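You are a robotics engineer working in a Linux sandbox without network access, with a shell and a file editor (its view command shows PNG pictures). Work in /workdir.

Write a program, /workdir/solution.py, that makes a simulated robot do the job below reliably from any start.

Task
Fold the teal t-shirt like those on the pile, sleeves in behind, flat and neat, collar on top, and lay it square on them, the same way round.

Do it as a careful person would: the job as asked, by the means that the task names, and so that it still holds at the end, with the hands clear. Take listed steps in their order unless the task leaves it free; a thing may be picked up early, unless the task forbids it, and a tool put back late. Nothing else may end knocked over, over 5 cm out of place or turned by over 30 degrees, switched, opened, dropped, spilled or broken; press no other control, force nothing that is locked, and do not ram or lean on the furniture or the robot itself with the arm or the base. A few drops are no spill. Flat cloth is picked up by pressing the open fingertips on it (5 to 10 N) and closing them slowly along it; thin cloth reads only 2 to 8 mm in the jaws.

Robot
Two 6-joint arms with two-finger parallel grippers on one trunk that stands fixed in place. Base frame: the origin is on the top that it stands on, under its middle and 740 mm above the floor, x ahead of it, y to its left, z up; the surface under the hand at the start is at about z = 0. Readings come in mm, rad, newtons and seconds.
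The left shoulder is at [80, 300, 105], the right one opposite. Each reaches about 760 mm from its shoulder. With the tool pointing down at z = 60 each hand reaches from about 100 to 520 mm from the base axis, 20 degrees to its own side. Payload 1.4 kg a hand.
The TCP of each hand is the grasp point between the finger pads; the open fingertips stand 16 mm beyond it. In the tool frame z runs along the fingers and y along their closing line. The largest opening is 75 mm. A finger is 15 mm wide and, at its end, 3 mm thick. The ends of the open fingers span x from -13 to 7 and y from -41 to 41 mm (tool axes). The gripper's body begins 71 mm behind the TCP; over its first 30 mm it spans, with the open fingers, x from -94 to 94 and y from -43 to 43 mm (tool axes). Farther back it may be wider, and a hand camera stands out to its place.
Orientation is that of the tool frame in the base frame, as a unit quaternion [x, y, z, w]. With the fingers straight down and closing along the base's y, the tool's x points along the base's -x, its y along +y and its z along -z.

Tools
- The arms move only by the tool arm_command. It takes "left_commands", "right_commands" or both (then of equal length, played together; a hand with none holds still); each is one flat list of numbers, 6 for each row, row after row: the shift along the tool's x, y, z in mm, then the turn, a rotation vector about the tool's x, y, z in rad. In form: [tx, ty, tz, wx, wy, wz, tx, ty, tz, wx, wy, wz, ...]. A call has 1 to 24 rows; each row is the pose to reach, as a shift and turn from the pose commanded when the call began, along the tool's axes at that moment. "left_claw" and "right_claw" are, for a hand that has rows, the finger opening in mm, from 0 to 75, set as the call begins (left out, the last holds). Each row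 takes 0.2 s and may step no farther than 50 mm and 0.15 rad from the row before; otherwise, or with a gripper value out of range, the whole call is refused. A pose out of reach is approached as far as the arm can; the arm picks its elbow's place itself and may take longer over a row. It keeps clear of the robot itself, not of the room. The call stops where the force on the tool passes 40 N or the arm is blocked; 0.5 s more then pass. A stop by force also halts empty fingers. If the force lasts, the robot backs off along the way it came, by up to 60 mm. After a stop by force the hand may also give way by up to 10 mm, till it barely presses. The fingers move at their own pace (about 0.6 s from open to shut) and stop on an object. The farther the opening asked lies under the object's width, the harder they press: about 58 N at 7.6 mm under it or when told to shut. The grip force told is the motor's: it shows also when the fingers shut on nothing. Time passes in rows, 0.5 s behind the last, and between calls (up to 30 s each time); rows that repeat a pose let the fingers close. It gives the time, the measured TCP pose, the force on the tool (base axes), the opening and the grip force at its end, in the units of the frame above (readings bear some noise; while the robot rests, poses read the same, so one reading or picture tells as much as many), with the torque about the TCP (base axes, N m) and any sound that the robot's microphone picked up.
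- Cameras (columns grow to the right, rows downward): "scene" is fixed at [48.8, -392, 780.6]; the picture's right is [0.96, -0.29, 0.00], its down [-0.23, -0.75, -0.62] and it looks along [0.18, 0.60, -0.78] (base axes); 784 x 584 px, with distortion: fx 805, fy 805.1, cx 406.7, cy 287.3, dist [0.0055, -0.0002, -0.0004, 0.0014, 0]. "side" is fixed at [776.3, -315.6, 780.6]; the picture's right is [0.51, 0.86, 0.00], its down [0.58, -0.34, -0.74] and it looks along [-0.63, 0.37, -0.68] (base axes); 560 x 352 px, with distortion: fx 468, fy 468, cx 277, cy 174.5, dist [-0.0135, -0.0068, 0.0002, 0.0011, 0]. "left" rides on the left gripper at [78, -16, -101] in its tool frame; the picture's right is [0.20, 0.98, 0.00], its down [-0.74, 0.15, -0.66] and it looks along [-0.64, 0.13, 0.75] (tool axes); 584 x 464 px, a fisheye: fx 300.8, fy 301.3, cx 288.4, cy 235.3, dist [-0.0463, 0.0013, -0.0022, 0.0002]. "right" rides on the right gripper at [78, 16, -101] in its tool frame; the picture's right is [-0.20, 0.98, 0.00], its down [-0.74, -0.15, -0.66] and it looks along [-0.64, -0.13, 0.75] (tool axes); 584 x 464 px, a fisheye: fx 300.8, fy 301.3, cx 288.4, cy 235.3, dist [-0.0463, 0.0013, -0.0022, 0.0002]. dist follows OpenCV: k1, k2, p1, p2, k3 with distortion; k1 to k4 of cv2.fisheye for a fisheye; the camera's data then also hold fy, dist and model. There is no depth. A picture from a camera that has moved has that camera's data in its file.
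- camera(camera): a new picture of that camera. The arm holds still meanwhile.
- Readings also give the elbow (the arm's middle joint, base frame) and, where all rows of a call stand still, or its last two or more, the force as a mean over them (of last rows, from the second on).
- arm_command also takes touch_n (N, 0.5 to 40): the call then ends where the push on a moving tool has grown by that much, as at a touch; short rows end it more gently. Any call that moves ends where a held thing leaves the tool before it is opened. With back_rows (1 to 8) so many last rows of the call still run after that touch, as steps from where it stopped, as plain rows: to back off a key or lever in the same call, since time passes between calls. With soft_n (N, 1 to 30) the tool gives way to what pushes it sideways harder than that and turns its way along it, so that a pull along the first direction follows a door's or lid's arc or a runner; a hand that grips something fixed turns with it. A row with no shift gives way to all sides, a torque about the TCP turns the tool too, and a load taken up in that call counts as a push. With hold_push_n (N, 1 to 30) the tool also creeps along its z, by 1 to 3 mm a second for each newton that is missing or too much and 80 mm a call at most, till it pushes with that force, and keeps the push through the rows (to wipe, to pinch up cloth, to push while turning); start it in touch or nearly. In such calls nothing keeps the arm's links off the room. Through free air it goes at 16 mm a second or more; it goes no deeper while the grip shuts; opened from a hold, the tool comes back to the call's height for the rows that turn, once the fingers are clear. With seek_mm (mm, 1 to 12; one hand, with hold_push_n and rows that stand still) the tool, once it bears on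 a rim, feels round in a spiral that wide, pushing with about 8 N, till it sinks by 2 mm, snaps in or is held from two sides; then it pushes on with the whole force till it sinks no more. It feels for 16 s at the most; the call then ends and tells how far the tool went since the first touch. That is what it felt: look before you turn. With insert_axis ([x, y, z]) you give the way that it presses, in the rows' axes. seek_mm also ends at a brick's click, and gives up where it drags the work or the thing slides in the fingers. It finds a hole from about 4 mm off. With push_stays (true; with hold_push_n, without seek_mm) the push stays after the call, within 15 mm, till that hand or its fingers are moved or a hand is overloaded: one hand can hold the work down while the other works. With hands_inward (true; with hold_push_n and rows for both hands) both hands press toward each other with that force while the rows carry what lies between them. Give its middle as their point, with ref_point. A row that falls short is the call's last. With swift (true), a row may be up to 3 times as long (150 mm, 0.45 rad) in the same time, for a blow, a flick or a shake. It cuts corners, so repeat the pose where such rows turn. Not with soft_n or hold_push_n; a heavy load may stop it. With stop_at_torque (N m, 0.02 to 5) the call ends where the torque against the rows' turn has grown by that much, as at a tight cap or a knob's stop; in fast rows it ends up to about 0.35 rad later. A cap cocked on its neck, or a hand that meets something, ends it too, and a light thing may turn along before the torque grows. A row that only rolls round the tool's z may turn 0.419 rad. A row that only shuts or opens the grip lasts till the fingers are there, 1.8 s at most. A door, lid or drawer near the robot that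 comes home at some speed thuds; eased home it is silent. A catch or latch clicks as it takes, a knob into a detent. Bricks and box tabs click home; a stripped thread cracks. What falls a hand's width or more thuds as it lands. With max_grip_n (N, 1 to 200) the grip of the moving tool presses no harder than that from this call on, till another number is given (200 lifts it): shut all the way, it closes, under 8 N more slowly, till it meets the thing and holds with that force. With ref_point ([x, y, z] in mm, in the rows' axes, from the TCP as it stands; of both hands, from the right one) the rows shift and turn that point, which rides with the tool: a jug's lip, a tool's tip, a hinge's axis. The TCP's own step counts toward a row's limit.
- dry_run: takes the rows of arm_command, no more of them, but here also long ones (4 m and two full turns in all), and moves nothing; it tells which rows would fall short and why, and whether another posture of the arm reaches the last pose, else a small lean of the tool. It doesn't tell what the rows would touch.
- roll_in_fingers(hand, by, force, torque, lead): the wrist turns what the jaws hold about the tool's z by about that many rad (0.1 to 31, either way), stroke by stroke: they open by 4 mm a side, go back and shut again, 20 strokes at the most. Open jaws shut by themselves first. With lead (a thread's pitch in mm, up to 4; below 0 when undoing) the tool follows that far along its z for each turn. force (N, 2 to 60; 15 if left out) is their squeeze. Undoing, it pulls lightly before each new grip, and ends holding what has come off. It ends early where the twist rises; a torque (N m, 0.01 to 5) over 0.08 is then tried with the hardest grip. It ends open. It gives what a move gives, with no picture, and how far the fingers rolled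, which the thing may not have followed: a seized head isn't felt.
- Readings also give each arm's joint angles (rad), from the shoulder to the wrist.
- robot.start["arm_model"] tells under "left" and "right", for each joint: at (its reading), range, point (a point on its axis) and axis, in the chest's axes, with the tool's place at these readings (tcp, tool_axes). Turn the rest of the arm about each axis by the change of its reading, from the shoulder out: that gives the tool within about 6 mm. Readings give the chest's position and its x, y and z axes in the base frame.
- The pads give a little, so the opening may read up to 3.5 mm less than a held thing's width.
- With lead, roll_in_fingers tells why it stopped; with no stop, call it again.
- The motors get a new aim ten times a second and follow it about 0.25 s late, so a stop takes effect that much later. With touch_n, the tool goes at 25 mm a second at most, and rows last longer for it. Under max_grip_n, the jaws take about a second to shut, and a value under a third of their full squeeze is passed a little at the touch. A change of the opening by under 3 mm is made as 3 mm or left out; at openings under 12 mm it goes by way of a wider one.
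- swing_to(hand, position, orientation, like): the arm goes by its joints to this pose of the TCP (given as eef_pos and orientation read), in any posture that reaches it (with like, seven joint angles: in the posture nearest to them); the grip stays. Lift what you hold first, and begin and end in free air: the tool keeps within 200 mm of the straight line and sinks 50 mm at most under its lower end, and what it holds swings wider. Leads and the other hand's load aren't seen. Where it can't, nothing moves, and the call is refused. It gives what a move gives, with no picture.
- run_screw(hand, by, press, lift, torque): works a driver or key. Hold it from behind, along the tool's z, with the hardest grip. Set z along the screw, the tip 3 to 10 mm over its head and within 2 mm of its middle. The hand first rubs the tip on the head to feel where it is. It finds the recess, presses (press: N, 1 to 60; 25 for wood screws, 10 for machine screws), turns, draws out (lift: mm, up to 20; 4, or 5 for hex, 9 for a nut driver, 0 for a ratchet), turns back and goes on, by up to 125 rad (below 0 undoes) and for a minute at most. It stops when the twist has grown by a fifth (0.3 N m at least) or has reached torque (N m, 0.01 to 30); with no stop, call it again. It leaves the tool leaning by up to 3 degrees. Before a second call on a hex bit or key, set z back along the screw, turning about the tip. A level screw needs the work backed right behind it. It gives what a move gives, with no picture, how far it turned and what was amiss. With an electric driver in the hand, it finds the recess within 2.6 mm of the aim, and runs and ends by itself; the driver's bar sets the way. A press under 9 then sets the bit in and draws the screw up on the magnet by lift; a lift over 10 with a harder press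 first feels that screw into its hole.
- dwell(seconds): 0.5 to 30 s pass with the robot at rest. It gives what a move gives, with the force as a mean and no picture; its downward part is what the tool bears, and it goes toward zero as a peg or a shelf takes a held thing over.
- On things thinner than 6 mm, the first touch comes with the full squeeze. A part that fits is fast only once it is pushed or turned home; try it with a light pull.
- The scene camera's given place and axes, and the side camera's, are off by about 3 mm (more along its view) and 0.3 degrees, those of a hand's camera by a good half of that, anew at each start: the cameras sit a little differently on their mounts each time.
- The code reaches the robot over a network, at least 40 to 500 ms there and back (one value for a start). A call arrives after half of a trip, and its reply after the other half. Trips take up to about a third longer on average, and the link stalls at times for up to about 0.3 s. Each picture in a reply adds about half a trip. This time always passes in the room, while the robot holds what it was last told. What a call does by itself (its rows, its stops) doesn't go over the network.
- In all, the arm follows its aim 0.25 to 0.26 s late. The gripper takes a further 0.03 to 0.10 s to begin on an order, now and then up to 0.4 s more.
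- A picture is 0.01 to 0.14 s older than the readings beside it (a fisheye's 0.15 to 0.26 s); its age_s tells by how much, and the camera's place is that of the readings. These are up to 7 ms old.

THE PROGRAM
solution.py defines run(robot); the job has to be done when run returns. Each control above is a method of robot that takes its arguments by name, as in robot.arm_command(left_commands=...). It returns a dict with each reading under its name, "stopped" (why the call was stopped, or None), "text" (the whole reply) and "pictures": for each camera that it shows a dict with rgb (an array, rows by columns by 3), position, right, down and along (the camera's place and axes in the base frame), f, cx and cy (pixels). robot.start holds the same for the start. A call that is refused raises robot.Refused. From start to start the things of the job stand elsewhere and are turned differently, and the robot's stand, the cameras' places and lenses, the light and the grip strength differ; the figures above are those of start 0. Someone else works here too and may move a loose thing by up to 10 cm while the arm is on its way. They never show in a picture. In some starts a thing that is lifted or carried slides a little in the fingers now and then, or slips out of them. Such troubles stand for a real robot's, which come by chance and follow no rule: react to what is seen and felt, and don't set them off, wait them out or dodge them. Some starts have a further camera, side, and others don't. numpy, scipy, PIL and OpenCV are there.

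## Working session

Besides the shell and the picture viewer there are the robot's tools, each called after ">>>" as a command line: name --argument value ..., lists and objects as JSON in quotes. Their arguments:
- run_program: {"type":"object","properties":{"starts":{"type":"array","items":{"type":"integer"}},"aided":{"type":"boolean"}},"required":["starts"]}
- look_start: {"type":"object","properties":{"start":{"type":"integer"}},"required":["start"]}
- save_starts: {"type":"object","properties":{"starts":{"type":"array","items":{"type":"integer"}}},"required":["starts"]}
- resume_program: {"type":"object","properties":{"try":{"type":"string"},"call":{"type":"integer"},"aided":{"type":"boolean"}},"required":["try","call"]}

Start 0 reads:
clock: 0.0
left_eef_pos: [396.5, 297.1, 105.5]
left_orientation: [-0.001, 1.0, -0.001, -0.013]
left_force: [-0.2, -0.4, -0.2]
left_torque: [0.0, -0.01, 0.0]
left_finger_gap: 74.9
left_grip_force: 0.2
left_joint angles: [0.007, 0.45, 0.0, 1.354, 1.365, 1.569, 0.009]
left_elbow: [194.9, 299.2, 343.0]
right_eef_pos: [399.1, -296.7, 116.4]
right_orientation: [0.0, 1.0, 0.002, -0.015]
right_force: [-0.7, 0.7, -0.5]
right_torque: [-0.02, -0.06, 0.0]
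right_finger_gap: 74.9
right_grip_force: 0.1
right_joint angles: [0.007, 0.466, 0.0, 1.286, 1.419, 1.566, 0.007]
right_elbow: [199.1, -298.9, 340.9]
chest position: [0.0, -0.0, 105.1]
chest axes: [[1.0, 0.0, 0.0], [0.0, 1.0, 0.0], [0.0, 0.0, 1.0]]
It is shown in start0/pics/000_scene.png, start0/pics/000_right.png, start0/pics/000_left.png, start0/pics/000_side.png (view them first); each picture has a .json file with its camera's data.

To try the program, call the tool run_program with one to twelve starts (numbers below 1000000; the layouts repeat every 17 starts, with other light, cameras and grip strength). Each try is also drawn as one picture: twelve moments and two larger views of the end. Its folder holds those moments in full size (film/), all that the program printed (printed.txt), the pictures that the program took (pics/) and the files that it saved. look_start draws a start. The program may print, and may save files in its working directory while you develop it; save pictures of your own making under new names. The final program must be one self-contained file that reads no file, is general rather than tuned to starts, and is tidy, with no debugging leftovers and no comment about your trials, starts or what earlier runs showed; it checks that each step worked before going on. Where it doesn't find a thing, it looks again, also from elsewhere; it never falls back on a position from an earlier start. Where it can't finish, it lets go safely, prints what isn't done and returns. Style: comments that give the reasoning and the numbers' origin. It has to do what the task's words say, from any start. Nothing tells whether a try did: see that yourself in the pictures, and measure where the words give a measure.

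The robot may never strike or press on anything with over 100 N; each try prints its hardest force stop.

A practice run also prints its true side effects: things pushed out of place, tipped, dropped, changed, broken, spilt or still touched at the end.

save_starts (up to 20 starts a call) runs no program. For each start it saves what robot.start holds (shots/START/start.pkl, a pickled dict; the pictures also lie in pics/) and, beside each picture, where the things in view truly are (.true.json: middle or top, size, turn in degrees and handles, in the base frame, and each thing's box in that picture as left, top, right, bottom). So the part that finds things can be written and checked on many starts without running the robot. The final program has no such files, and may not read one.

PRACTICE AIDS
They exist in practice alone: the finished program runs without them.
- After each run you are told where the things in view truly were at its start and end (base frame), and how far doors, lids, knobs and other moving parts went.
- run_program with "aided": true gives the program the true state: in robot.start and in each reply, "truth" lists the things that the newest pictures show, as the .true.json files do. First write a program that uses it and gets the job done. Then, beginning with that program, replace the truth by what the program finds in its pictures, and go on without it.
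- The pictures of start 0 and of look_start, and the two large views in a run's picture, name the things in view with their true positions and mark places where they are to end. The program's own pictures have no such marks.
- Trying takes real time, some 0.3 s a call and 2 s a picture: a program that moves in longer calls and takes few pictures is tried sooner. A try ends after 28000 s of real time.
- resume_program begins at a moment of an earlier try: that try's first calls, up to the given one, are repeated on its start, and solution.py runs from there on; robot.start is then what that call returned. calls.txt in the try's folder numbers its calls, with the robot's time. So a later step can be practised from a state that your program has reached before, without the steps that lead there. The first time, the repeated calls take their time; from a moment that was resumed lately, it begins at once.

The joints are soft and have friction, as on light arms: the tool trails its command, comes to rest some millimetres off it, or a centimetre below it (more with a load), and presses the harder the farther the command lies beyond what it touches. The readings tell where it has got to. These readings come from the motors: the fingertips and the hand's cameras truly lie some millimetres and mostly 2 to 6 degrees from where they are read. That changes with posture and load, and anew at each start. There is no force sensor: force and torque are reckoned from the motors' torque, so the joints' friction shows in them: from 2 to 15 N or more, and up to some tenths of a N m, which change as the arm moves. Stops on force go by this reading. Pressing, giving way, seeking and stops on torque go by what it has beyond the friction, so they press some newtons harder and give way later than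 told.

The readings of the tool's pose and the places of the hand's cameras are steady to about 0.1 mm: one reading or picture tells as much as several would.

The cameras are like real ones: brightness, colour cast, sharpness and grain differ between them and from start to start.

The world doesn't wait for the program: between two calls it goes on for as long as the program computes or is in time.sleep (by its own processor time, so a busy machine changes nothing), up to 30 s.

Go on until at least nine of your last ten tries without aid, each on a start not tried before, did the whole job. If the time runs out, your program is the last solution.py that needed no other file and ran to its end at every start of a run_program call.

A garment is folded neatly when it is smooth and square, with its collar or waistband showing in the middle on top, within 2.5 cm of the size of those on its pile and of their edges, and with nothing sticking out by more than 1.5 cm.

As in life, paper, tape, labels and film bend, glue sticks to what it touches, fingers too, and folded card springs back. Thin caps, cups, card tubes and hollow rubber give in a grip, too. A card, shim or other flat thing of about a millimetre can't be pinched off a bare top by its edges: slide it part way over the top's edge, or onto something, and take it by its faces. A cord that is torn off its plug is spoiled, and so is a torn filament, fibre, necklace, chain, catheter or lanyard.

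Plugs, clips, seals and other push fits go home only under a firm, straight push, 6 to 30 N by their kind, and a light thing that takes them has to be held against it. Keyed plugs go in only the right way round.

```bash
cd /workdir; ls -laR . | head -50; cat start0/pics/*.json; nproc; free -g; python3 -V; pip list 2>/dev/null
```

```text
.:
total 16
drwxr-xr-x  4 agent agent 4096 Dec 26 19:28 .
drwxr-xr-x 22 root  root  4096 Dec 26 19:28 ..
drwxr-xr-x  2 agent agent 4096 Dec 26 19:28 pics
drwxr-xr-x  3 agent agent 4096 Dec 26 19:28 start0

./pics:
total 8
drwxr-xr-x 2 agent agent 4096 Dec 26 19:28 .
drwxr-xr-x 4 agent agent 4096 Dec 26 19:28 ..

./start0:
total 12
drwxr-xr-x 3 agent agent 4096 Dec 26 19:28 .
drwxr-xr-x 4 agent agent 4096 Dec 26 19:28 ..
drwxr-xr-x 2 agent agent 4096 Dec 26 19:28 pics

./start0/pics:
total 1560
drwxr-xr-x 2 agent agent   4096 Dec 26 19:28 .
drwxr-xr-x 3 agent agent   4096 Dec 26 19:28 ..
-rw-r--r-- 1 agent agent    272 Jan  1  1970 000_left.json
-rw-r--r-- 1 agent agent 369060 Jan  1  1970 000_left.png
-rw-r--r-- 1 agent agent    274 Jan  1  1970 000_right.json
-rw-r--r-- 1 agent agent 354855 Jan  1  1970 000_right.png
-rw-r--r-- 1 agent agent    273 Jan  1  1970 000_scene.json
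-rw-r--r-- 1 agent agent 570895 Jan  1  1970 000_scene.png
-rw-r--r-- 1 agent agent    274 Jan  1  1970 000_side.json
-rw-r--r-- 1 agent agent 266422 Jan  1  1970 000_side.png
{"position": [320.8, 282.0, 209.0], "right": [-0.2049, 0.9787, 0.0043], "down": [0.7556, 0.1555, 0.6364], "along": [0.6222, 0.1336, -0.7714], "f": 300.8, "cx": 288.4, "cy": 235.3, "fy": 301.3, "dist": [-0.0463, 0.0013, -0.0022, 0.0002], "model": "fisheye", "age_s": 0.191}{"position": [325.0, -280.5, 219.3], "right": [0.2028, 0.9793, -0.0008], "down": [0.7582, -0.1564, 0.633], "along": [0.6198, -0.1291, -0.7741], "f": 300.8, "cx": 288.4, "cy": 235.3, "fy": 301.3, "dist": [-0.0463, 0.0013, -0.0022, 0.0002], "model": "fisheye", "age_s": 0.236}{"position": [48.8, -392.0, 780.6], "right": [0.9564, -0.2922, 0.0], "down": [-0.2285, -0.7479, -0.6232], "along": [0.1821, 0.5961, -0.782], "f": 805.0, "cx": 406.7, "cy": 287.3, "fy": 805.1, "dist": [0.0055, -0.0002, -0.0004, 0.0014, 0], "model": "radial", "age_s": 0.021}{"position": [776.3, -315.6, 780.6], "right": [0.5072, 0.8618, 0.0], "down": [0.5833, -0.3433, -0.7361], "along": [-0.6344, 0.3734, -0.6768], "f": 468.0, "cx": 277.0, "cy": 174.5, "fy": 468.0, "dist": [-0.0135, -0.0068, 0.0002, 0.0011, 0], "model": "radial", "age_s": 0.028}2
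               total        used        free      shared  buff/cache   available
Mem:               3           0           3           0           0           3
Swap:              0           0           0
Python 3.13.15
```

View /workdir/start0/pics/000_scene.png

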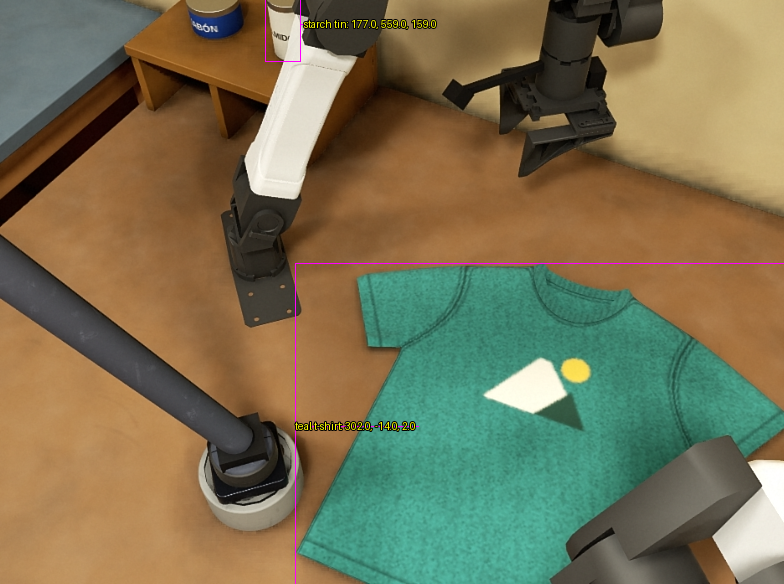

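View /workdir/start0/pics/000_side.png

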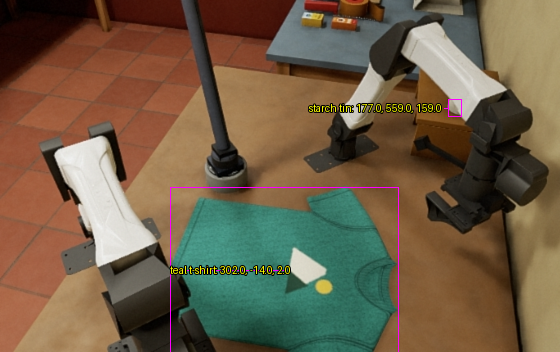

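View /workdir/start0/pics/000_left.png

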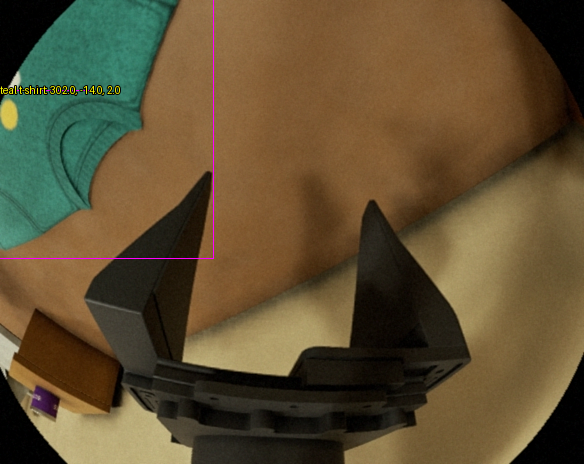

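View /workdir/start0/pics/000_right.png

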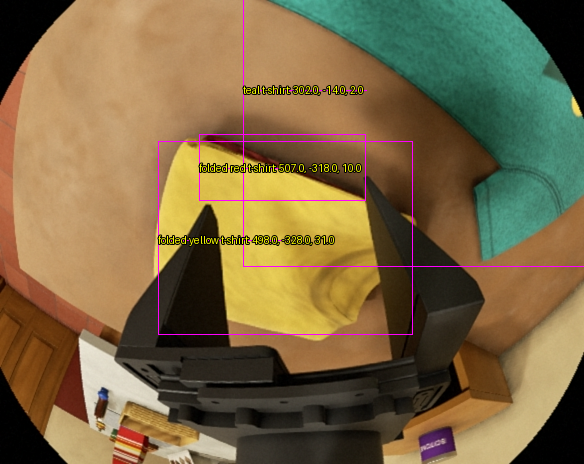

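>>> save_starts --starts '[0,1,2,3,4,5,6,7,8,9,10,11,12,13,14,15,16]'

```text
shots/0: start.pkl, pics/000_scene.true.json, pics/000_right.true.json, pics/000_left.true.json, pics/000_side.true.json
shots/1: start.pkl, pics/000_scene.true.json, pics/000_right.true.json, pics/000_left.true.json, pics/000_side.true.json
shots/2: start.pkl, pics/000_scene.true.json, pics/000_right.true.json, pics/000_left.true.json, pics/000_side.true.json
shots/3: start.pkl, pics/000_scene.true.json, pics/000_right.true.json, pics/000_left.true.json, pics/000_side.true.json
shots/4: start.pkl, pics/000_scene.true.json, pics/000_right.true.json, pics/000_left.true.json, pics/000_side.true.json
shots/5: start.pkl, pics/000_scene.true.json, pics/000_right.true.json, pics/000_left.true.json, pics/000_side.true.json
shots/6: start.pkl, pics/000_scene.true.json, pics/000_right.true.json, pics/000_left.true.json, pics/000_side.true.json
shots/7: start.pkl, pics/000_scene.true.json, pics/000_right.true.json, pics/000_left.true.json, pics/000_side.true.json
shots/8: start.pkl, pics/000_scene.true.json, pics/000_right.true.json, pics/000_left.true.json, pics/000_side.true.json
shots/9: start.pkl, pics/000_scene.true.json, pics/000_right.true.json, pics/000_left.true.json, pics/000_side.true.json
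shots/10: start.pkl, pics/000_scene.true.json, pics/000_right.true.json, pics/000_left.true.json, pics/000_side.true.json
shots/11: start.pkl, pics/000_scene.true.json, pics/000_right.true.json, pics/000_left.true.json, pics/000_side.true.json
shots/12: start.pkl, pics/000_scene.true.json, pics/000_right.true.json, pics/000_left.true.json, pics/000_side.true.json
shots/13: start.pkl, pics/000_scene.true.json, pics/000_right.true.json, pics/000_left.true.json, pics/000_side.true.json
shots/14: start.pkl, pics/000_scene.true.json, pics/000_right.true.json, pics/000_left.true.json, pics/000_side.true.json
shots/15: start.pkl, pics/000_scene.true.json, pics/000_right.true.json, pics/000_left.true.json, pics/000_side.true.json
shots/16: start.pkl, pics/000_scene.true.json, pics/000_right.true.json, pics/000_left.true.json, pics/000_side.true.json
```

>>> look_start --start 1

```text
clock: 0.0
left_eef_pos: [397.0, 297.1, 109.8]
left_orientation: [-0.001, 1.0, -0.002, -0.013]
left_force: [0.4, -0.4, 0.6]
left_torque: [-0.02, 0.02, -0.04]
left_finger_gap: 75.0
left_grip_force: 0.2
left_joint angles: [0.007, 0.45, 0.0, 1.337, 1.381, 1.567, 0.007]
left_elbow: [195.0, 299.0, 343.2]
right_eef_pos: [398.2, -296.8, 117.5]
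right_orientation: [0.0, 1.0, 0.002, -0.018]
right_force: [-0.6, -0.1, 0.0]
right_torque: [0.01, -0.02, 0.01]
right_finger_gap: 75.0
right_grip_force: 0.2
right_joint angles: [0.007, 0.466, 0.0, 1.285, 1.426, 1.566, 0.007]
right_elbow: [198.9, -299.0, 340.8]
chest position: [0.1, 0.1, 105.1]
chest axes: [[1.0, 0.0, 0.0], [0.0, 1.0, 0.0], [0.0, 0.0, 1.0]]
pictures: runs/002_start1/pics/000_scene.png, runs/002_start1/pics/000_right.png, runs/002_start1/pics/000_left.png, runs/002_start1/pics/000_side.png
```

```bash
cd /workdir; ls shots/0 shots/0/pics; for f in shots/0/pics/*.true.json; do echo $f; cat $f; echo; done; python3 -c "
import pickle
d=pickle.load(open('shots/0/start.pkl','rb'))
for k,v in d.items():
    if k=='pictures':
        for c,p in v.items(): print(c,{a:(b if a!='rgb' else b.shape) for a,b in p.items()})
    else: print(k,repr(v))
"; python3 -c "
import cv2,scipy,numpy,PIL;print(cv2.__version__,scipy.__version__,numpy.__version__,PIL.__version__)"; python3 -c "import matplotlib"; python3 -c "import mujoco"; python3 -c "import numba"; which gcc g++ cc
```

```text
shots/0:
pics
start.pkl

shots/0/pics:
000_left.json
000_left.png
000_left.true.json
000_right.json
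000_right.png
000_right.true.json
000_scene.json
000_scene.png
000_scene.true.json
000_side.json
000_side.png
000_side.true.json
shots/0/pics/000_left.true.json
{"time_s": 0.0, "things": [{"name": "teal t-shirt", "centre": [302.0, -14.0, 2.0], "corners": [[183.0, 236.0, 3.0], [25.0, -83.0, 2.0], [279.0, -299.0, 2.0], [568.0, -90.0, 3.0]], "top_z": 10.0, "own_corners": [[25.0, -83.0, 2.0], [279.0, -299.0, 2.0], [568.0, -90.0, 3.0], [183.0, 236.0, 3.0]], "lies_open": 1.0, "neck": [433.0, 140.0, 2.0], "box": [-32, -79, 213, 258]}, {"name": "folded yellow t-shirt", "centre": [498.0, -328.0, 31.0], "size": [189.0, 229.0, 21.0], "yaw": -35.0, "tilt": 0, "foot_top_z": [21.0, 42.0]}, {"name": "folded red t-shirt", "centre": [507.0, -318.0, 10.0], "size": [189.0, 229.0, 21.0], "yaw": -37.0, "tilt": 0, "foot_top_z": [-2.0, 22.0]}, {"name": "starch tin", "centre": [177.0, 559.0, 159.0], "size": [58.0, 58.0, 85.0], "yaw": -45.0, "tilt": 0, "foot_top_z": [116.0, 201.0]}]}
shots/0/pics/000_right.true.json
{"time_s": 0.0, "things": [{"name": "teal t-shirt", "centre": [302.0, -14.0, 2.0], "corners": [[183.0, 236.0, 3.0], [25.0, -83.0, 2.0], [279.0, -299.0, 2.0], [568.0, -90.0, 3.0]], "top_z": 10.0, "own_corners": [[25.0, -83.0, 2.0], [279.0, -299.0, 2.0], [568.0, -90.0, 3.0], [183.0, 236.0, 3.0]], "lies_open": 1.0, "neck": [433.0, 140.0, 2.0], "box": [243, -85, 608, 266]}, {"name": "folded yellow t-shirt", "centre": [498.0, -328.0, 31.0], "size": [189.0, 229.0, 21.0], "yaw": -35.0, "tilt": 0, "foot_top_z": [21.0, 42.0], "box": [158, 141, 412, 334]}, {"name": "folded red t-shirt", "centre": [507.0, -318.0, 10.0], "size": [189.0, 229.0, 21.0], "yaw": -37.0, "tilt": 0, "foot_top_z": [-2.0, 22.0], "box": [199, 134, 365, 200]}, {"name": "starch tin", "centre": [177.0, 559.0, 159.0], "size":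 [58.0, 58.0, 85.0], "yaw": -45.0, "tilt": 0, "foot_top_z": [116.0, 201.0]}]}
shots/0/pics/000_scene.true.json
{"time_s": 0.0, "things": [{"name": "teal t-shirt", "centre": [302.0, -14.0, 2.0], "corners": [[183.0, 236.0, 3.0], [25.0, -83.0, 2.0], [279.0, -299.0, 2.0], [568.0, -90.0, 3.0]], "top_z": 10.0, "own_corners": [[25.0, -83.0, 2.0], [279.0, -299.0, 2.0], [568.0, -90.0, 3.0], [183.0, 236.0, 3.0]], "lies_open": 1.0, "neck": [433.0, 140.0, 2.0], "box": [295, 263, 792, 593]}, {"name": "folded yellow t-shirt", "centre": [498.0, -328.0, 31.0], "size": [189.0, 229.0, 21.0], "yaw": -35.0, "tilt": 0, "foot_top_z": [21.0, 42.0]}, {"name": "folded red t-shirt", "centre": [507.0, -318.0, 10.0], "size": [189.0, 229.0, 21.0], "yaw": -37.0, "tilt": 0, "foot_top_z": [-2.0, 22.0]}, {"name": "starch tin", "centre": [177.0, 559.0, 159.0], "size": [58.0, 58.0, 85.0], "yaw": -45.0, "tilt": 0, "foot_top_z": [116.0, 201.0], "box": [265, -18, 300, 61]}]}
shots/0/pics/000_side.true.json
{"time_s": 0.0, "things": [{"name": "teal t-shirt", "centre": [302.0, -14.0, 2.0], "corners": [[183.0, 236.0, 3.0], [25.0, -83.0, 2.0], [279.0, -299.0, 2.0], [568.0, -90.0, 3.0]], "top_z": 10.0, "own_corners": [[25.0, -83.0, 2.0], [279.0, -299.0, 2.0], [568.0, -90.0, 3.0], [183.0, 236.0, 3.0]], "lies_open": 1.0, "neck": [433.0, 140.0, 2.0], "box": [170, 187, 398, 355]}, {"name": "folded yellow t-shirt", "centre": [498.0, -328.0, 31.0], "size": [189.0, 229.0, 21.0], "yaw": -35.0, "tilt": 0, "foot_top_z": [21.0, 42.0]}, {"name": "folded red t-shirt", "centre": [507.0, -318.0, 10.0], "size": [189.0, 229.0, 21.0], "yaw": -37.0, "tilt": 0, "foot_top_z": [-2.0, 22.0]}, {"name": "starch tin", "centre": [177.0, 559.0, 159.0], "size": [58.0, 58.0, 85.0], "yaw": -45.0, "tilt": 0, "foot_top_z": [116.0, 201.0], "box":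 [448, 99, 461, 116]}]}
stopped None
text 'clock: 0.0\nleft_eef_pos: [396.5, 297.1, 105.5]\nleft_orientation: [-0.001, 1.0, -0.001, -0.013]\nleft_force: [-0.2, -0.4, -0.2]\nleft_torque: [0.0, -0.01, 0.0]\nleft_finger_gap: 74.9\nleft_grip_force: 0.2\nleft_joint angles: [0.007, 0.45, 0.0, 1.354, 1.365, 1.569, 0.009]\nleft_elbow: [194.9, 299.2, 343.0]\nright_eef_pos: [399.1, -296.7, 116.4]\nright_orientation: [0.0, 1.0, 0.002, -0.015]\nright_force: [-0.7, 0.7, -0.5]\nright_torque: [-0.02, -0.06, 0.0]\nright_finger_gap: 74.9\nright_grip_force: 0.1\nright_joint angles: [0.007, 0.466, 0.0, 1.286, 1.419, 1.566, 0.007]\nright_elbow: [199.1, -298.9, 340.9]\nchest position: [0.0, -0.0, 105.1]\nchest axes: [[1.0, 0.0, 0.0], [0.0, 1.0, 0.0], [0.0, 0.0, 1.0]]'
clock 0.0
left_eef_pos [396.5, 297.1, 105.5]
left_orientation [-0.001, 1.0, -0.001, -0.013]
left_force [-0.2, -0.4, -0.2]
left_torque [0.0, -0.01, 0.0]
left_finger_gap 74.9
left_grip_force 0.2
left_joint angles [0.007, 0.45, 0.0, 1.354, 1.365, 1.569, 0.009]
left_elbow [194.9, 299.2, 343.0]
right_eef_pos [399.1, -296.7, 116.4]
right_orientation [0.0, 1.0, 0.002, -0.015]
right_force [-0.7, 0.7, -0.5]
right_torque [-0.02, -0.06, 0.0]
right_finger_gap 74.9
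right_grip_force 0.1
right_joint angles [0.007, 0.466, 0.0, 1.286, 1.419, 1.566, 0.007]
right_elbow [199.1, -298.9, 340.9]
chest position [0.0, -0.0, 105.1]
chest axes [[1.0, 0.0, 0.0], [0.0, 1.0, 0.0], [0.0, 0.0, 1.0]]
scene {'position': array([  48.8, -392. ,  780.6]), 'right': array([ 0.9564, -0.2922,  0.    ]), 'down': array([-0.2285, -0.7479, -0.6232]), 'along': array([ 0.1821,  0.5961, -0.782 ]), 'f': 805.0, 'cx': 406.7, 'cy': 287.3, 'fy': 805.1, 'dist': array([ 0.0055, -0.0002, -0.0004,  0.0014,  0.    ]), 'model': 'radial', 'age_s': 0.021, 'rgb': (584, 784, 3)}
right {'position': array([ 325. , -280.5,  219.3]), 'right': array([ 2.028e-01,  9.793e-01, -8.000e-04]), 'down': array([ 0.7582, -0.1564,  0.633 ]), 'along': array([ 0.6198, -0.1291, -0.7741]), 'f': 300.8, 'cx': 288.4, 'cy': 235.3, 'fy': 301.3, 'dist': array([-0.0463,  0.0013, -0.0022,  0.0002]), 'model': 'fisheye', 'age_s': 0.236, 'rgb': (464, 584, 3)}
left {'position': array([320.8, 282. , 209. ]), 'right': array([-0.2049,  0.9787,  0.0043]), 'down': array([0.7556, 0.1555, 0.6364]), 'along': array([ 0.6222,  0.1336, -0.7714]), 'f': 300.8, 'cx': 288.4, 'cy': 235.3, 'fy': 301.3, 'dist': array([-0.0463,  0.0013, -0.0022,  0.0002]), 'model': 'fisheye', 'age_s': 0.191, 'rgb': (464, 584, 3)}
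side {'position': array([ 776.3, -315.6,  780.6]), 'right': array([0.5072, 0.8618, 0.    ]), 'down': array([ 0.5833, -0.3433, -0.7361]), 'along': array([-0.6344,  0.3734, -0.6768]), 'f': 468.0, 'cx': 277.0, 'cy': 174.5, 'fy': 468.0, 'dist': array([-0.0135, -0.0068,  0.0002,  0.0011,  0.    ]), 'model': 'radial', 'age_s': 0.028, 'rgb': (352, 560, 3)}
arm_model {'left': {'at': [0.00646, 0.44942, 0.0, 1.35472, 1.36415, 1.56923, 0.00873], 'range': [[-2.58309, 3.01942], [-1.53589, 2.05949], [0.0, 0.0], [0.03491, 3.05433], [-1.53589, 1.53589], [0.03491, 3.10669], [-2.05949, 2.05949]], 'point': [[60.0, 300.0, -40.9], [80.0, 299.8, 0.0], [80.0, 299.8, 0.0], [194.7, 299.1, 237.8], [446.9, 297.5, 239.5], [484.4, 297.3, 164.5], [444.0, 297.5, 130.3]], 'axis': [[0.0, 0.0, -1.0], [0.0064, 1.0, 0.0], [0.0, 0.0, 0.0], [0.0064, 1.0, 0.0], [0.0064, 1.0, 0.0], [0.9996, -0.0064, -0.0267], [0.0267, 0.0014, 0.9996]], 'slides': [False, False, False, False, False, False, False], 'tcp': [396.5, 297.2, 0.5], 'tool_axes': [[-0.9996, -0.0022, 0.0267], [-0.0023, 1.0, -0.0013], [-0.0267, -0.0014, -0.9996]]}, 'right': {'at': [0.00646, 0.4667, 0.0, 1.28701, 1.41825, 1.56556, 0.00611], 'range': [[-2.58309, 3.01942], [-1.53589, 2.05949], [0.0, 0.0], [0.03491, 3.05433], [-1.53589, 1.53589], [0.03491, 3.10669], [-2.05949, 2.05949]], 'point': [[60.0, -300.0, -40.9], [80.0, -299.8, 0.0], [80.0, -299.8, 0.0], [198.8, -299.1, 235.8], [450.6, -297.4, 250.2], [487.8, -297.2, 175.1], [447.3, -297.3, 141.0]], 'axis': [[0.0, 0.0, 1.0], [-0.0065, 1.0, 0.0], [0.0, 0.0, 0.0], [-0.0065, 1.0, 0.0], [-0.0065, 1.0, 0.0], [-0.9995, -0.0065, 0.0304], [-0.0304, 0.005, -0.9995]], 'slides': [False, False, False, False, False, False, False], 'tcp': [399.3, -296.7, 11.4], 'tool_axes': [[-0.9995, -0.0004, 0.0304], [-0.0002, 1.0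, 0.005], [-0.0304, 0.005, -0.9995]]}}
4.12.0 1.16.1 2.3.5 12.3.0Traceback (most recent call last):
  File "<string>", line 1, in <module>
    import matplotlib
ModuleNotFoundError: No module named 'matplotlib'
Traceback (most recent call last):
  File "<string>", line 1, in <module>
    import numba
ModuleNotFoundError: No module named 'numba'
which: no gcc in (/usr/local/sbin:/usr/local/bin:/usr/sbin:/usr/bin:/sbin:/bin)
which: no g++ in (/usr/local/sbin:/usr/local/bin:/usr/sbin:/usr/bin:/sbin:/bin)
which: no cc in (/usr/local/sbin:/usr/local/bin:/usr/sbin:/usr/bin:/sbin:/bin)
```

```bash
cd /workdir; python3 -c "
import json,glob
for s in range(17):
    seen={}
    for f in glob.glob(f'shots/{s}/pics/*.true.json'):
        d=json.load(open(f))
        for t in (d if isinstance(d,list) else d.get('things',[])):
            seen[t['name']]=t
    print('---',s)
    for n,t in seen.items():
        print('  ',{k:v for k,v in t.items() if k!='box'})
"
```

```text
--- 0
   {'name': 'teal t-shirt', 'centre': [302.0, -14.0, 2.0], 'corners': [[183.0, 236.0, 3.0], [25.0, -83.0, 2.0], [279.0, -299.0, 2.0], [568.0, -90.0, 3.0]], 'top_z': 10.0, 'own_corners': [[25.0, -83.0, 2.0], [279.0, -299.0, 2.0], [568.0, -90.0, 3.0], [183.0, 236.0, 3.0]], 'lies_open': 1.0, 'neck': [433.0, 140.0, 2.0]}
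   {'name': 'folded yellow t-shirt', 'centre': [498.0, -328.0, 31.0], 'size': [189.0, 229.0, 21.0], 'yaw': -35.0, 'tilt': 0, 'foot_top_z': [21.0, 42.0]}
   {'name': 'folded red t-shirt', 'centre': [507.0, -318.0, 10.0], 'size': [189.0, 229.0, 21.0], 'yaw': -37.0, 'tilt': 0, 'foot_top_z': [-2.0, 22.0]}
   {'name': 'starch tin', 'centre': [177.0, 559.0, 159.0], 'size': [58.0, 58.0, 85.0], 'yaw': -45.0, 'tilt': 0, 'foot_top_z': [116.0, 201.0]}
--- 1
   {'name': 'teal t-shirt', 'centre': [342.0, 78.0, 2.0], 'corners': [[134.0, 273.0, 2.0], [91.0, -57.0, 2.0], [423.0, -187.0, 3.0], [489.0, 313.0, 3.0]], 'top_z': 9.0, 'own_corners': [[134.0, 273.0, 2.0], [91.0, -57.0, 2.0], [423.0, -187.0, 3.0], [489.0, 313.0, 3.0]], 'lies_open': 1.0, 'neck': [543.0, 52.0, 2.0]}
   {'name': 'folded yellow t-shirt', 'centre': [381.0, -321.0, 31.0], 'size': [189.0, 229.0, 21.0], 'yaw': -107.0, 'tilt': 0, 'foot_top_z': [21.0, 42.0]}
   {'name': 'folded red t-shirt', 'centre': [388.0, -331.0, 10.0], 'size': [189.0, 229.0, 21.0], 'yaw': -109.0, 'tilt': 0, 'foot_top_z': [-2.0, 22.0]}
   {'name': 'button tin', 'centre': [670.0, -460.0, 146.0], 'size': [64.0, 64.0, 60.0], 'yaw': -90.0, 'tilt': 0, 'foot_top_z': [116.0, 176.0]}
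   {'name': 'starch tin', 'centre': [670.0, 520.0, 159.0], 'size': [58.0, 58.0, 85.0], 'yaw': -90.0, 'tilt': 0, 'foot_top_z': [116.0, 201.0]}
   {'name': 'soap tin', 'centre': [670.0, 650.0, 139.0], 'size': [74.0, 74.0, 45.0], 'yaw': -90.0, 'tilt': 0, 'foot_top_z': [116.0, 161.0]}
--- 2
   {'name': 'teal t-shirt', 'centre': [361.0, 81.0, 2.0], 'corners': [[470.0, 336.0, 3.0], [126.0, 242.0, 2.0], [133.0, -91.0, 2.0], [481.0, -168.0, 3.0]], 'top_z': 8.0, 'own_corners': [[126.0, 242.0, 2.0], [133.0, -91.0, 2.0], [481.0, -168.0, 3.0], [470.0, 336.0, 3.0]], 'lies_open': 1.0, 'neck': [564.0, 86.0, 2.0]}
   {'name': 'folded yellow t-shirt', 'centre': [316.0, -400.0, 31.0], 'size': [189.0, 229.0, 21.0], 'yaw': -62.0, 'tilt': 0, 'foot_top_z': [21.0, 42.0]}
   {'name': 'folded red t-shirt', 'centre': [328.0, -405.0, 10.0], 'size': [189.0, 229.0, 21.0], 'yaw': -64.0, 'tilt': 0, 'foot_top_z': [-2.0, 22.0]}
   {'name': 'button tin', 'centre': [670.0, -460.0, 146.0], 'size': [64.0, 64.0, 60.0], 'yaw': -90.0, 'tilt': 0, 'foot_top_z': [116.0, 176.0]}
   {'name': 'starch tin', 'centre': [670.0, 520.0, 159.0], 'size': [58.0, 58.0, 85.0], 'yaw': -90.0, 'tilt': 0, 'foot_top_z': [116.0, 201.0]}
   {'name': 'soap tin', 'centre': [670.0, 650.0, 139.0], 'size': [74.0, 74.0, 45.0], 'yaw': -90.0, 'tilt': 0, 'foot_top_z': [116.0, 161.0]}
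--- 3
   {'name': 'teal t-shirt', 'centre': [352.0, 36.0, 2.0], 'corners': [[141.0, 228.0, 2.0], [103.0, -103.0, 2.0], [437.0, -227.0, 3.0], [494.0, 274.0, 3.0]], 'top_z': 8.0, 'own_corners': [[141.0, 228.0, 2.0], [103.0, -103.0, 2.0], [437.0, -227.0, 3.0], [494.0, 274.0, 3.0]], 'lies_open': 1.0, 'neck': [554.0, 13.0, 2.0]}
   {'name': 'folded yellow t-shirt', 'centre': [309.0, -384.0, 31.0], 'size': [189.0, 229.0, 21.0], 'yaw': -83.0, 'tilt': 0, 'foot_top_z': [21.0, 42.0]}
   {'name': 'folded red t-shirt', 'centre': [322.0, -386.0, 10.0], 'size': [189.0, 229.0, 21.0], 'yaw': -85.0, 'tilt': 0, 'foot_top_z': [-2.0, 22.0]}
   {'name': 'starch tin', 'centre': [620.0, 470.0, 159.0], 'size': [58.0, 58.0, 85.0], 'yaw': -90.0, 'tilt': 0, 'foot_top_z': [116.0, 201.0]}
   {'name': 'button tin', 'centre': [620.0, -510.0, 146.0], 'size': [64.0, 64.0, 60.0], 'yaw': -90.0, 'tilt': 0, 'foot_top_z': [116.0, 176.0]}
   {'name': 'soap tin', 'centre': [620.0, 600.0, 139.0], 'size': [74.0, 74.0, 45.0], 'yaw': -90.0, 'tilt': 0, 'foot_top_z': [116.0, 161.0]}
--- 4
   {'name': 'teal t-shirt', 'centre': [402.0, 90.0, 2.0], 'corners': [[445.0, 363.0, 3.0], [134.0, 189.0, 2.0], [223.0, -132.0, 2.0], [579.0, -123.0, 3.0]], 'top_z': 8.0, 'own_corners': [[134.0, 189.0, 2.0], [223.0, -132.0, 2.0], [579.0, -123.0, 3.0], [445.0, 363.0, 3.0]], 'lies_open': 1.0, 'neck': [597.0, 143.0, 2.0]}
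   {'name': 'folded yellow t-shirt', 'centre': [348.0, -330.0, 31.0], 'size': [189.0, 229.0, 21.0], 'yaw': -66.0, 'tilt': 0, 'foot_top_z': [21.0, 42.0]}
   {'name': 'folded red t-shirt', 'centre': [360.0, -333.0, 10.0], 'size': [189.0, 229.0, 21.0], 'yaw': -69.0, 'tilt': 0, 'foot_top_z': [-2.0, 22.0]}
   {'name': 'button tin', 'centre': [670.0, -460.0, 146.0], 'size': [64.0, 64.0, 60.0], 'yaw': -90.0, 'tilt': 0, 'foot_top_z': [116.0, 176.0]}
   {'name': 'starch tin', 'centre': [670.0, 520.0, 159.0], 'size': [58.0, 58.0, 85.0], 'yaw': -90.0, 'tilt': 0, 'foot_top_z': [116.0, 201.0]}
   {'name': 'soap tin', 'centre': [670.0, 650.0, 139.0], 'size': [74.0, 74.0, 45.0], 'yaw': -90.0, 'tilt': 0, 'foot_top_z': [116.0, 161.0]}
--- 5
   {'name': 'teal t-shirt', 'centre': [387.0, 105.0, 2.0], 'corners': [[193.0, 314.0, 2.0], [127.0, -12.0, 2.0], [449.0, -165.0, 3.0], [550.0, 329.0, 3.0]], 'top_z': 8.0, 'own_corners': [[193.0, 314.0, 2.0], [127.0, -12.0, 2.0], [449.0, -165.0, 3.0], [550.0, 329.0, 3.0]], 'lies_open': 1.0, 'neck': [586.0, 64.0, 2.0]}
   {'name': 'folded yellow t-shirt', 'centre': [295.0, -350.0, 31.0], 'size': [189.0, 229.0, 21.0], 'yaw': -98.0, 'tilt': 0, 'foot_top_z': [21.0, 42.0]}
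   {'name': 'folded red t-shirt', 'centre': [304.0, -365.0, 10.0], 'size': [189.0, 229.0, 21.0], 'yaw': -101.0, 'tilt': 0, 'foot_top_z': [-2.0, 22.0]}
   {'name': 'button tin', 'centre': [670.0, -460.0, 146.0], 'size': [64.0, 64.0, 60.0], 'yaw': -90.0, 'tilt': 0, 'foot_top_z': [116.0, 176.0]}
   {'name': 'starch tin', 'centre': [670.0, 520.0, 159.0], 'size': [58.0, 58.0, 85.0], 'yaw': -90.0, 'tilt': 0, 'foot_top_z': [116.0, 201.0]}
   {'name': 'soap tin', 'centre': [670.0, 650.0, 139.0], 'size': [74.0, 74.0, 45.0], 'yaw': -90.0, 'tilt': 0, 'foot_top_z': [116.0, 161.0]}
--- 6
   {'name': 'teal t-shirt', 'centre': [328.0, -55.0, 2.0], 'corners': [[359.0, 220.0, 3.0], [56.0, 32.0, 2.0], [159.0, -285.0, 2.0], [514.0, -260.0, 3.0]], 'top_z': 9.0, 'own_corners': [[56.0, 32.0, 2.0], [159.0, -285.0, 2.0], [514.0, -260.0, 3.0], [359.0, 220.0, 3.0]], 'lies_open': 1.0, 'neck': [521.0, 7.0, 2.0]}
   {'name': 'starch tin', 'centre': [570.0, 370.0, 159.0], 'size': [58.0, 58.0, 85.0], 'yaw': -90.0, 'tilt': 0, 'foot_top_z': [116.0, 201.0]}
   {'name': 'soap tin', 'centre': [570.0, 500.0, 139.0], 'size': [74.0, 74.0, 45.0], 'yaw': -90.0, 'tilt': 0, 'foot_top_z': [116.0, 161.0]}
   {'name': 'folded yellow t-shirt', 'centre': [261.0, -517.0, 31.0], 'size': [189.0, 229.0, 21.0], 'yaw': -116.0, 'tilt': 0, 'foot_top_z': [21.0, 42.0]}
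   {'name': 'folded red t-shirt', 'centre': [265.0, -524.0, 10.0], 'size': [189.0, 229.0, 21.0], 'yaw': -119.0, 'tilt': 0, 'foot_top_z': [-2.0, 22.0]}
   {'name': 'button tin', 'centre': [570.0, -610.0, 146.0], 'size': [64.0, 64.0, 60.0], 'yaw': -90.0, 'tilt': 0, 'foot_top_z': [116.0, 176.0]}
--- 7
   {'name': 'teal t-shirt', 'centre': [353.0, 84.0, 2.0], 'corners': [[202.0, 316.0, 2.0], [89.0, -23.0, 2.0], [364.0, -193.0, 7.0], [628.0, 45.0, 3.0]], 'top_z': 16.0, 'own_corners': [[89.0, -23.0, 2.0], [364.0, -193.0, 7.0], [628.0, 45.0, 3.0], [202.0, 316.0, 2.0]], 'lies_open': 1.0, 'neck': [462.0, 255.0, 2.0]}
   {'name': 'folded yellow t-shirt', 'centre': [423.0, -302.0, 31.0], 'size': [189.0, 229.0, 21.0], 'yaw': -16.0, 'tilt': 0, 'foot_top_z': [21.0, 42.0]}
   {'name': 'folded red t-shirt', 'centre': [435.0, -297.0, 10.0], 'size': [189.0, 229.0, 21.0], 'yaw': -18.0, 'tilt': 0, 'foot_top_z': [-2.0, 22.0]}
   {'name': 'starch tin', 'centre': [177.0, 559.0, 159.0], 'size': [58.0, 58.0, 85.0], 'yaw': -45.0, 'tilt': 0, 'foot_top_z': [116.0, 201.0]}
--- 8
   {'name': 'teal t-shirt', 'centre': [397.0, 91.0, 2.0], 'corners': [[502.0, 348.0, 3.0], [159.0, 248.0, 2.0], [172.0, -84.0, 2.0], [522.0, -156.0, 3.0]], 'top_z': 8.0, 'own_corners': [[159.0, 248.0, 2.0], [172.0, -84.0, 2.0], [522.0, -156.0, 3.0], [502.0, 348.0, 3.0]], 'lies_open': 1.0, 'neck': [600.0, 99.0, 2.0]}
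   {'name': 'folded yellow t-shirt', 'centre': [352.0, -386.0, 31.0], 'size': [189.0, 229.0, 21.0], 'yaw': -68.0, 'tilt': 0, 'foot_top_z': [21.0, 42.0]}
   {'name': 'folded red t-shirt', 'centre': [365.0, -389.0, 10.0], 'size': [189.0, 229.0, 21.0], 'yaw': -70.0, 'tilt': 0, 'foot_top_z': [-2.0, 22.0]}
   {'name': 'button tin', 'centre': [670.0, -460.0, 146.0], 'size': [64.0, 64.0, 60.0], 'yaw': -90.0, 'tilt': 0, 'foot_top_z': [116.0, 176.0]}
   {'name': 'starch tin', 'centre': [670.0, 520.0, 159.0], 'size': [58.0, 58.0, 85.0], 'yaw': -90.0, 'tilt': 0, 'foot_top_z': [116.0, 201.0]}
   {'name': 'soap tin', 'centre': [670.0, 650.0, 139.0], 'size': [74.0, 74.0, 45.0], 'yaw': -90.0, 'tilt': 0, 'foot_top_z': [116.0, 161.0]}
--- 9
   {'name': 'teal t-shirt', 'centre': [377.0, 86.0, 2.0], 'corners': [[408.0, 361.0, 3.0], [105.0, 173.0, 2.0], [208.0, -144.0, 2.0], [563.0, -119.0, 3.0]], 'top_z': 9.0, 'own_corners': [[105.0, 173.0, 2.0], [208.0, -144.0, 2.0], [563.0, -119.0, 3.0], [408.0, 361.0, 3.0]], 'lies_open': 1.0, 'neck': [570.0, 148.0, 2.0]}
   {'name': 'folded yellow t-shirt', 'centre': [365.0, -392.0, 31.0], 'size': [189.0, 229.0, 21.0], 'yaw': -100.0, 'tilt': 0, 'foot_top_z': [21.0, 42.0]}
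   {'name': 'folded red t-shirt', 'centre': [373.0, -406.0, 10.0], 'size': [189.0, 229.0, 21.0], 'yaw': -102.0, 'tilt': 0, 'foot_top_z': [-2.0, 22.0]}
   {'name': 'button tin', 'centre': [620.0, -460.0, 146.0], 'size': [64.0, 64.0, 60.0], 'yaw': -90.0, 'tilt': 0, 'foot_top_z': [116.0, 176.0]}
   {'name': 'starch tin', 'centre': [620.0, 520.0, 159.0], 'size': [58.0, 58.0, 85.0], 'yaw': -90.0, 'tilt': 0, 'foot_top_z': [116.0, 201.0]}
   {'name': 'soap tin', 'centre': [620.0, 650.0, 139.0], 'size': [74.0, 74.0, 45.0], 'yaw': -90.0, 'tilt': 0, 'foot_top_z': [116.0, 161.0]}
--- 10
   {'name': 'teal t-shirt', 'centre': [335.0, 29.0, 2.0], 'corners': [[397.0, 299.0, 3.0], [75.0, 146.0, 2.0], [141.0, -180.0, 2.0], [498.0, -195.0, 3.0]], 'top_z': 8.0, 'own_corners': [[75.0, 146.0, 2.0], [141.0, -180.0, 2.0], [498.0, -195.0, 3.0], [397.0, 299.0, 3.0]], 'lies_open': 1.0, 'neck': [534.0, 70.0, 2.0]}
   {'name': 'folded yellow t-shirt', 'centre': [287.0, -400.0, 31.0], 'size': [189.0, 229.0, 21.0], 'yaw': -118.0, 'tilt': 0, 'foot_top_z': [21.0, 42.0]}
   {'name': 'folded red t-shirt', 'centre': [291.0, -407.0, 10.0], 'size': [189.0, 229.0, 21.0], 'yaw': -120.0, 'tilt': 0, 'foot_top_z': [-2.0, 22.0]}
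   {'name': 'starch tin', 'centre': [620.0, 470.0, 159.0], 'size': [58.0, 58.0, 85.0], 'yaw': -90.0, 'tilt': 0, 'foot_top_z': [116.0, 201.0]}
   {'name': 'button tin', 'centre': [620.0, -510.0, 146.0], 'size': [64.0, 64.0, 60.0], 'yaw': -90.0, 'tilt': 0, 'foot_top_z': [116.0, 176.0]}
   {'name': 'soap tin', 'centre': [620.0, 600.0, 139.0], 'size': [74.0, 74.0, 45.0], 'yaw': -90.0, 'tilt': 0, 'foot_top_z': [116.0, 161.0]}
--- 11
   {'name': 'teal t-shirt', 'centre': [382.0, 68.0, 2.0], 'corners': [[418.0, 342.0, 3.0], [112.0, 160.0, 2.0], [209.0, -159.0, 2.0], [565.0, -140.0, 3.0]], 'top_z': 8.0, 'own_corners': [[112.0, 160.0, 2.0], [209.0, -159.0, 2.0], [565.0, -140.0, 3.0], [418.0, 342.0, 3.0]], 'lies_open': 1.0, 'neck': [576.0, 127.0, 2.0]}
   {'name': 'folded yellow t-shirt', 'centre': [299.0, -408.0, 31.0], 'size': [189.0, 229.0, 21.0], 'yaw': -76.0, 'tilt': 0, 'foot_top_z': [21.0, 42.0]}
   {'name': 'folded red t-shirt', 'centre': [312.0, -407.0, 10.0], 'size': [189.0, 229.0, 21.0], 'yaw': -78.0, 'tilt': 0, 'foot_top_z': [-2.0, 22.0]}
   {'name': 'button tin', 'centre': [620.0, -460.0, 146.0], 'size': [64.0, 64.0, 60.0], 'yaw': -90.0, 'tilt': 0, 'foot_top_z': [116.0, 176.0]}
   {'name': 'starch tin', 'centre': [620.0, 520.0, 159.0], 'size': [58.0, 58.0, 85.0], 'yaw': -90.0, 'tilt': 0, 'foot_top_z': [116.0, 201.0]}
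   {'name': 'soap tin', 'centre': [620.0, 650.0, 139.0], 'size': [74.0, 74.0, 45.0], 'yaw': -90.0, 'tilt': 0, 'foot_top_z': [116.0, 161.0]}
--- 12
   {'name': 'teal t-shirt', 'centre': [280.0, -7.0, 2.0], 'corners': [[133.0, 228.0, 3.0], [13.0, -108.0, 2.0], [290.0, -292.0, 2.0], [553.0, -51.0, 3.0]], 'top_z': 10.0, 'own_corners': [[13.0, -108.0, 2.0], [290.0, -292.0, 2.0], [553.0, -51.0, 3.0], [133.0, 228.0, 3.0]], 'lies_open': 1.0, 'neck': [392.0, 162.0, 2.0]}
   {'name': 'folded yellow t-shirt', 'centre': [421.0, -280.0, 31.0], 'size': [189.0, 229.0, 21.0], 'yaw': -24.0, 'tilt': 0, 'foot_top_z': [21.0, 42.0]}
   {'name': 'folded red t-shirt', 'centre': [431.0, -273.0, 10.0], 'size': [189.0, 229.0, 21.0], 'yaw': -27.0, 'tilt': 0, 'foot_top_z': [-2.0, 22.0]}
   {'name': 'starch tin', 'centre': [177.0, 559.0, 159.0], 'size': [58.0, 58.0, 85.0], 'yaw': -45.0, 'tilt': 0, 'foot_top_z': [116.0, 201.0]}
--- 13
   {'name': 'teal t-shirt', 'centre': [337.0, 104.0, 2.0], 'corners': [[53.0, 81.0, 2.0], [269.0, -172.0, 2.0], [588.0, -14.0, 3.0], [261.0, 370.0, 3.0]], 'top_z': 9.0, 'own_corners': [[53.0, 81.0, 2.0], [269.0, -172.0, 2.0], [588.0, -14.0, 3.0], [261.0, 370.0, 3.0]], 'lies_open': 1.0, 'neck': [491.0, 236.0, 2.0]}
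   {'name': 'folded yellow t-shirt', 'centre': [475.0, -335.0, 31.0], 'size': [189.0, 229.0, 21.0], 'yaw': -13.0, 'tilt': 0, 'foot_top_z': [21.0, 42.0]}
   {'name': 'folded red t-shirt', 'centre': [487.0, -330.0, 10.0], 'size': [189.0, 229.0, 21.0], 'yaw': -16.0, 'tilt': 0, 'foot_top_z': [-2.0, 22.0]}
   {'name': 'starch tin', 'centre': [177.0, 559.0, 159.0], 'size': [58.0, 58.0, 85.0], 'yaw': -45.0, 'tilt': 0, 'foot_top_z': [116.0, 201.0]}
--- 14
   {'name': 'teal t-shirt', 'centre': [392.0, 85.0, 2.0], 'corners': [[231.0, 321.0, 2.0], [117.0, 8.0, 2.0], [413.0, -191.0, 3.0], [586.0, 283.0, 3.0]], 'top_z': 9.0, 'own_corners': [[231.0, 321.0, 2.0], [117.0, 8.0, 2.0], [413.0, -191.0, 3.0], [586.0, 283.0, 3.0]], 'lies_open': 1.0, 'neck': [582.0, 16.0, 2.0]}
   {'name': 'folded yellow t-shirt', 'centre': [318.0, -377.0, 31.0], 'size': [189.0, 229.0, 21.0], 'yaw': -98.0, 'tilt': 0, 'foot_top_z': [21.0, 42.0]}
   {'name': 'folded red t-shirt', 'centre': [326.0, -393.0, 10.0], 'size': [189.0, 229.0, 21.0], 'yaw': -100.0, 'tilt': 0, 'foot_top_z': [-2.0, 22.0]}
   {'name': 'button tin', 'centre': [670.0, -460.0, 146.0], 'size': [64.0, 64.0, 60.0], 'yaw': -90.0, 'tilt': 0, 'foot_top_z': [116.0, 176.0]}
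   {'name': 'starch tin', 'centre': [670.0, 520.0, 159.0], 'size': [58.0, 58.0, 85.0], 'yaw': -90.0, 'tilt': 0, 'foot_top_z': [116.0, 201.0]}
   {'name': 'soap tin', 'centre': [670.0, 650.0, 139.0], 'size': [74.0, 74.0, 45.0], 'yaw': -90.0, 'tilt': 0, 'foot_top_z': [116.0, 161.0]}
--- 15
   {'name': 'teal t-shirt', 'centre': [378.0, 57.0, 2.0], 'corners': [[213.0, 290.0, 2.0], [105.0, -25.0, 2.0], [405.0, -219.0, 3.0], [568.0, 259.0, 3.0]], 'top_z': 8.0, 'own_corners': [[213.0, 290.0, 2.0], [105.0, -25.0, 2.0], [405.0, -219.0, 3.0], [568.0, 259.0, 3.0]], 'lies_open': 1.0, 'neck': [570.0, -9.0, 2.0]}
   {'name': 'folded yellow t-shirt', 'centre': [271.0, -352.0, 31.0], 'size': [189.0, 229.0, 21.0], 'yaw': -65.0, 'tilt': 0, 'foot_top_z': [21.0, 42.0]}
   {'name': 'folded red t-shirt', 'centre': [283.0, -356.0, 10.0], 'size': [189.0, 229.0, 21.0], 'yaw': -68.0, 'tilt': 0, 'foot_top_z': [-2.0, 22.0]}
   {'name': 'starch tin', 'centre': [620.0, 470.0, 159.0], 'size': [58.0, 58.0, 85.0], 'yaw': -90.0, 'tilt': 0, 'foot_top_z': [116.0, 201.0]}
   {'name': 'button tin', 'centre': [620.0, -510.0, 146.0], 'size': [64.0, 64.0, 60.0], 'yaw': -90.0, 'tilt': 0, 'foot_top_z': [116.0, 176.0]}
   {'name': 'soap tin', 'centre': [620.0, 600.0, 139.0], 'size': [74.0, 74.0, 45.0], 'yaw': -90.0, 'tilt': 0, 'foot_top_z': [116.0, 161.0]}
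--- 16
   {'name': 'teal t-shirt', 'centre': [382.0, -27.0, 2.0], 'corners': [[192.0, 185.0, 2.0], [120.0, -140.0, 2.0], [439.0, -298.0, 3.0], [548.0, 194.0, 3.0]], 'top_z': 9.0, 'own_corners': [[192.0, 185.0, 2.0], [120.0, -140.0, 2.0], [439.0, -298.0, 3.0], [548.0, 194.0, 3.0]], 'lies_open': 1.0, 'neck': [580.0, -71.0, 2.0]}
   {'name': 'folded yellow t-shirt', 'centre': [338.0, -437.0, 31.0], 'size': [189.0, 229.0, 21.0], 'yaw': -85.0, 'tilt': 0, 'foot_top_z': [21.0, 42.0]}
   {'name': 'folded red t-shirt', 'centre': [352.0, -441.0, 10.0], 'size': [189.0, 229.0, 21.0], 'yaw': -88.0, 'tilt': 0, 'foot_top_z': [-2.0, 22.0]}
   {'name': 'starch tin', 'centre': [670.0, 370.0, 159.0], 'size': [58.0, 58.0, 85.0], 'yaw': -90.0, 'tilt': 0, 'foot_top_z': [116.0, 201.0]}
   {'name': 'soap tin', 'centre': [670.0, 500.0, 139.0], 'size': [74.0, 74.0, 45.0], 'yaw': -90.0, 'tilt': 0, 'foot_top_z': [116.0, 161.0]}
   {'name': 'button tin', 'centre': [670.0, -610.0, 146.0], 'size': [64.0, 64.0, 60.0], 'yaw': -90.0, 'tilt': 0, 'foot_top_z': [116.0, 176.0]}
```

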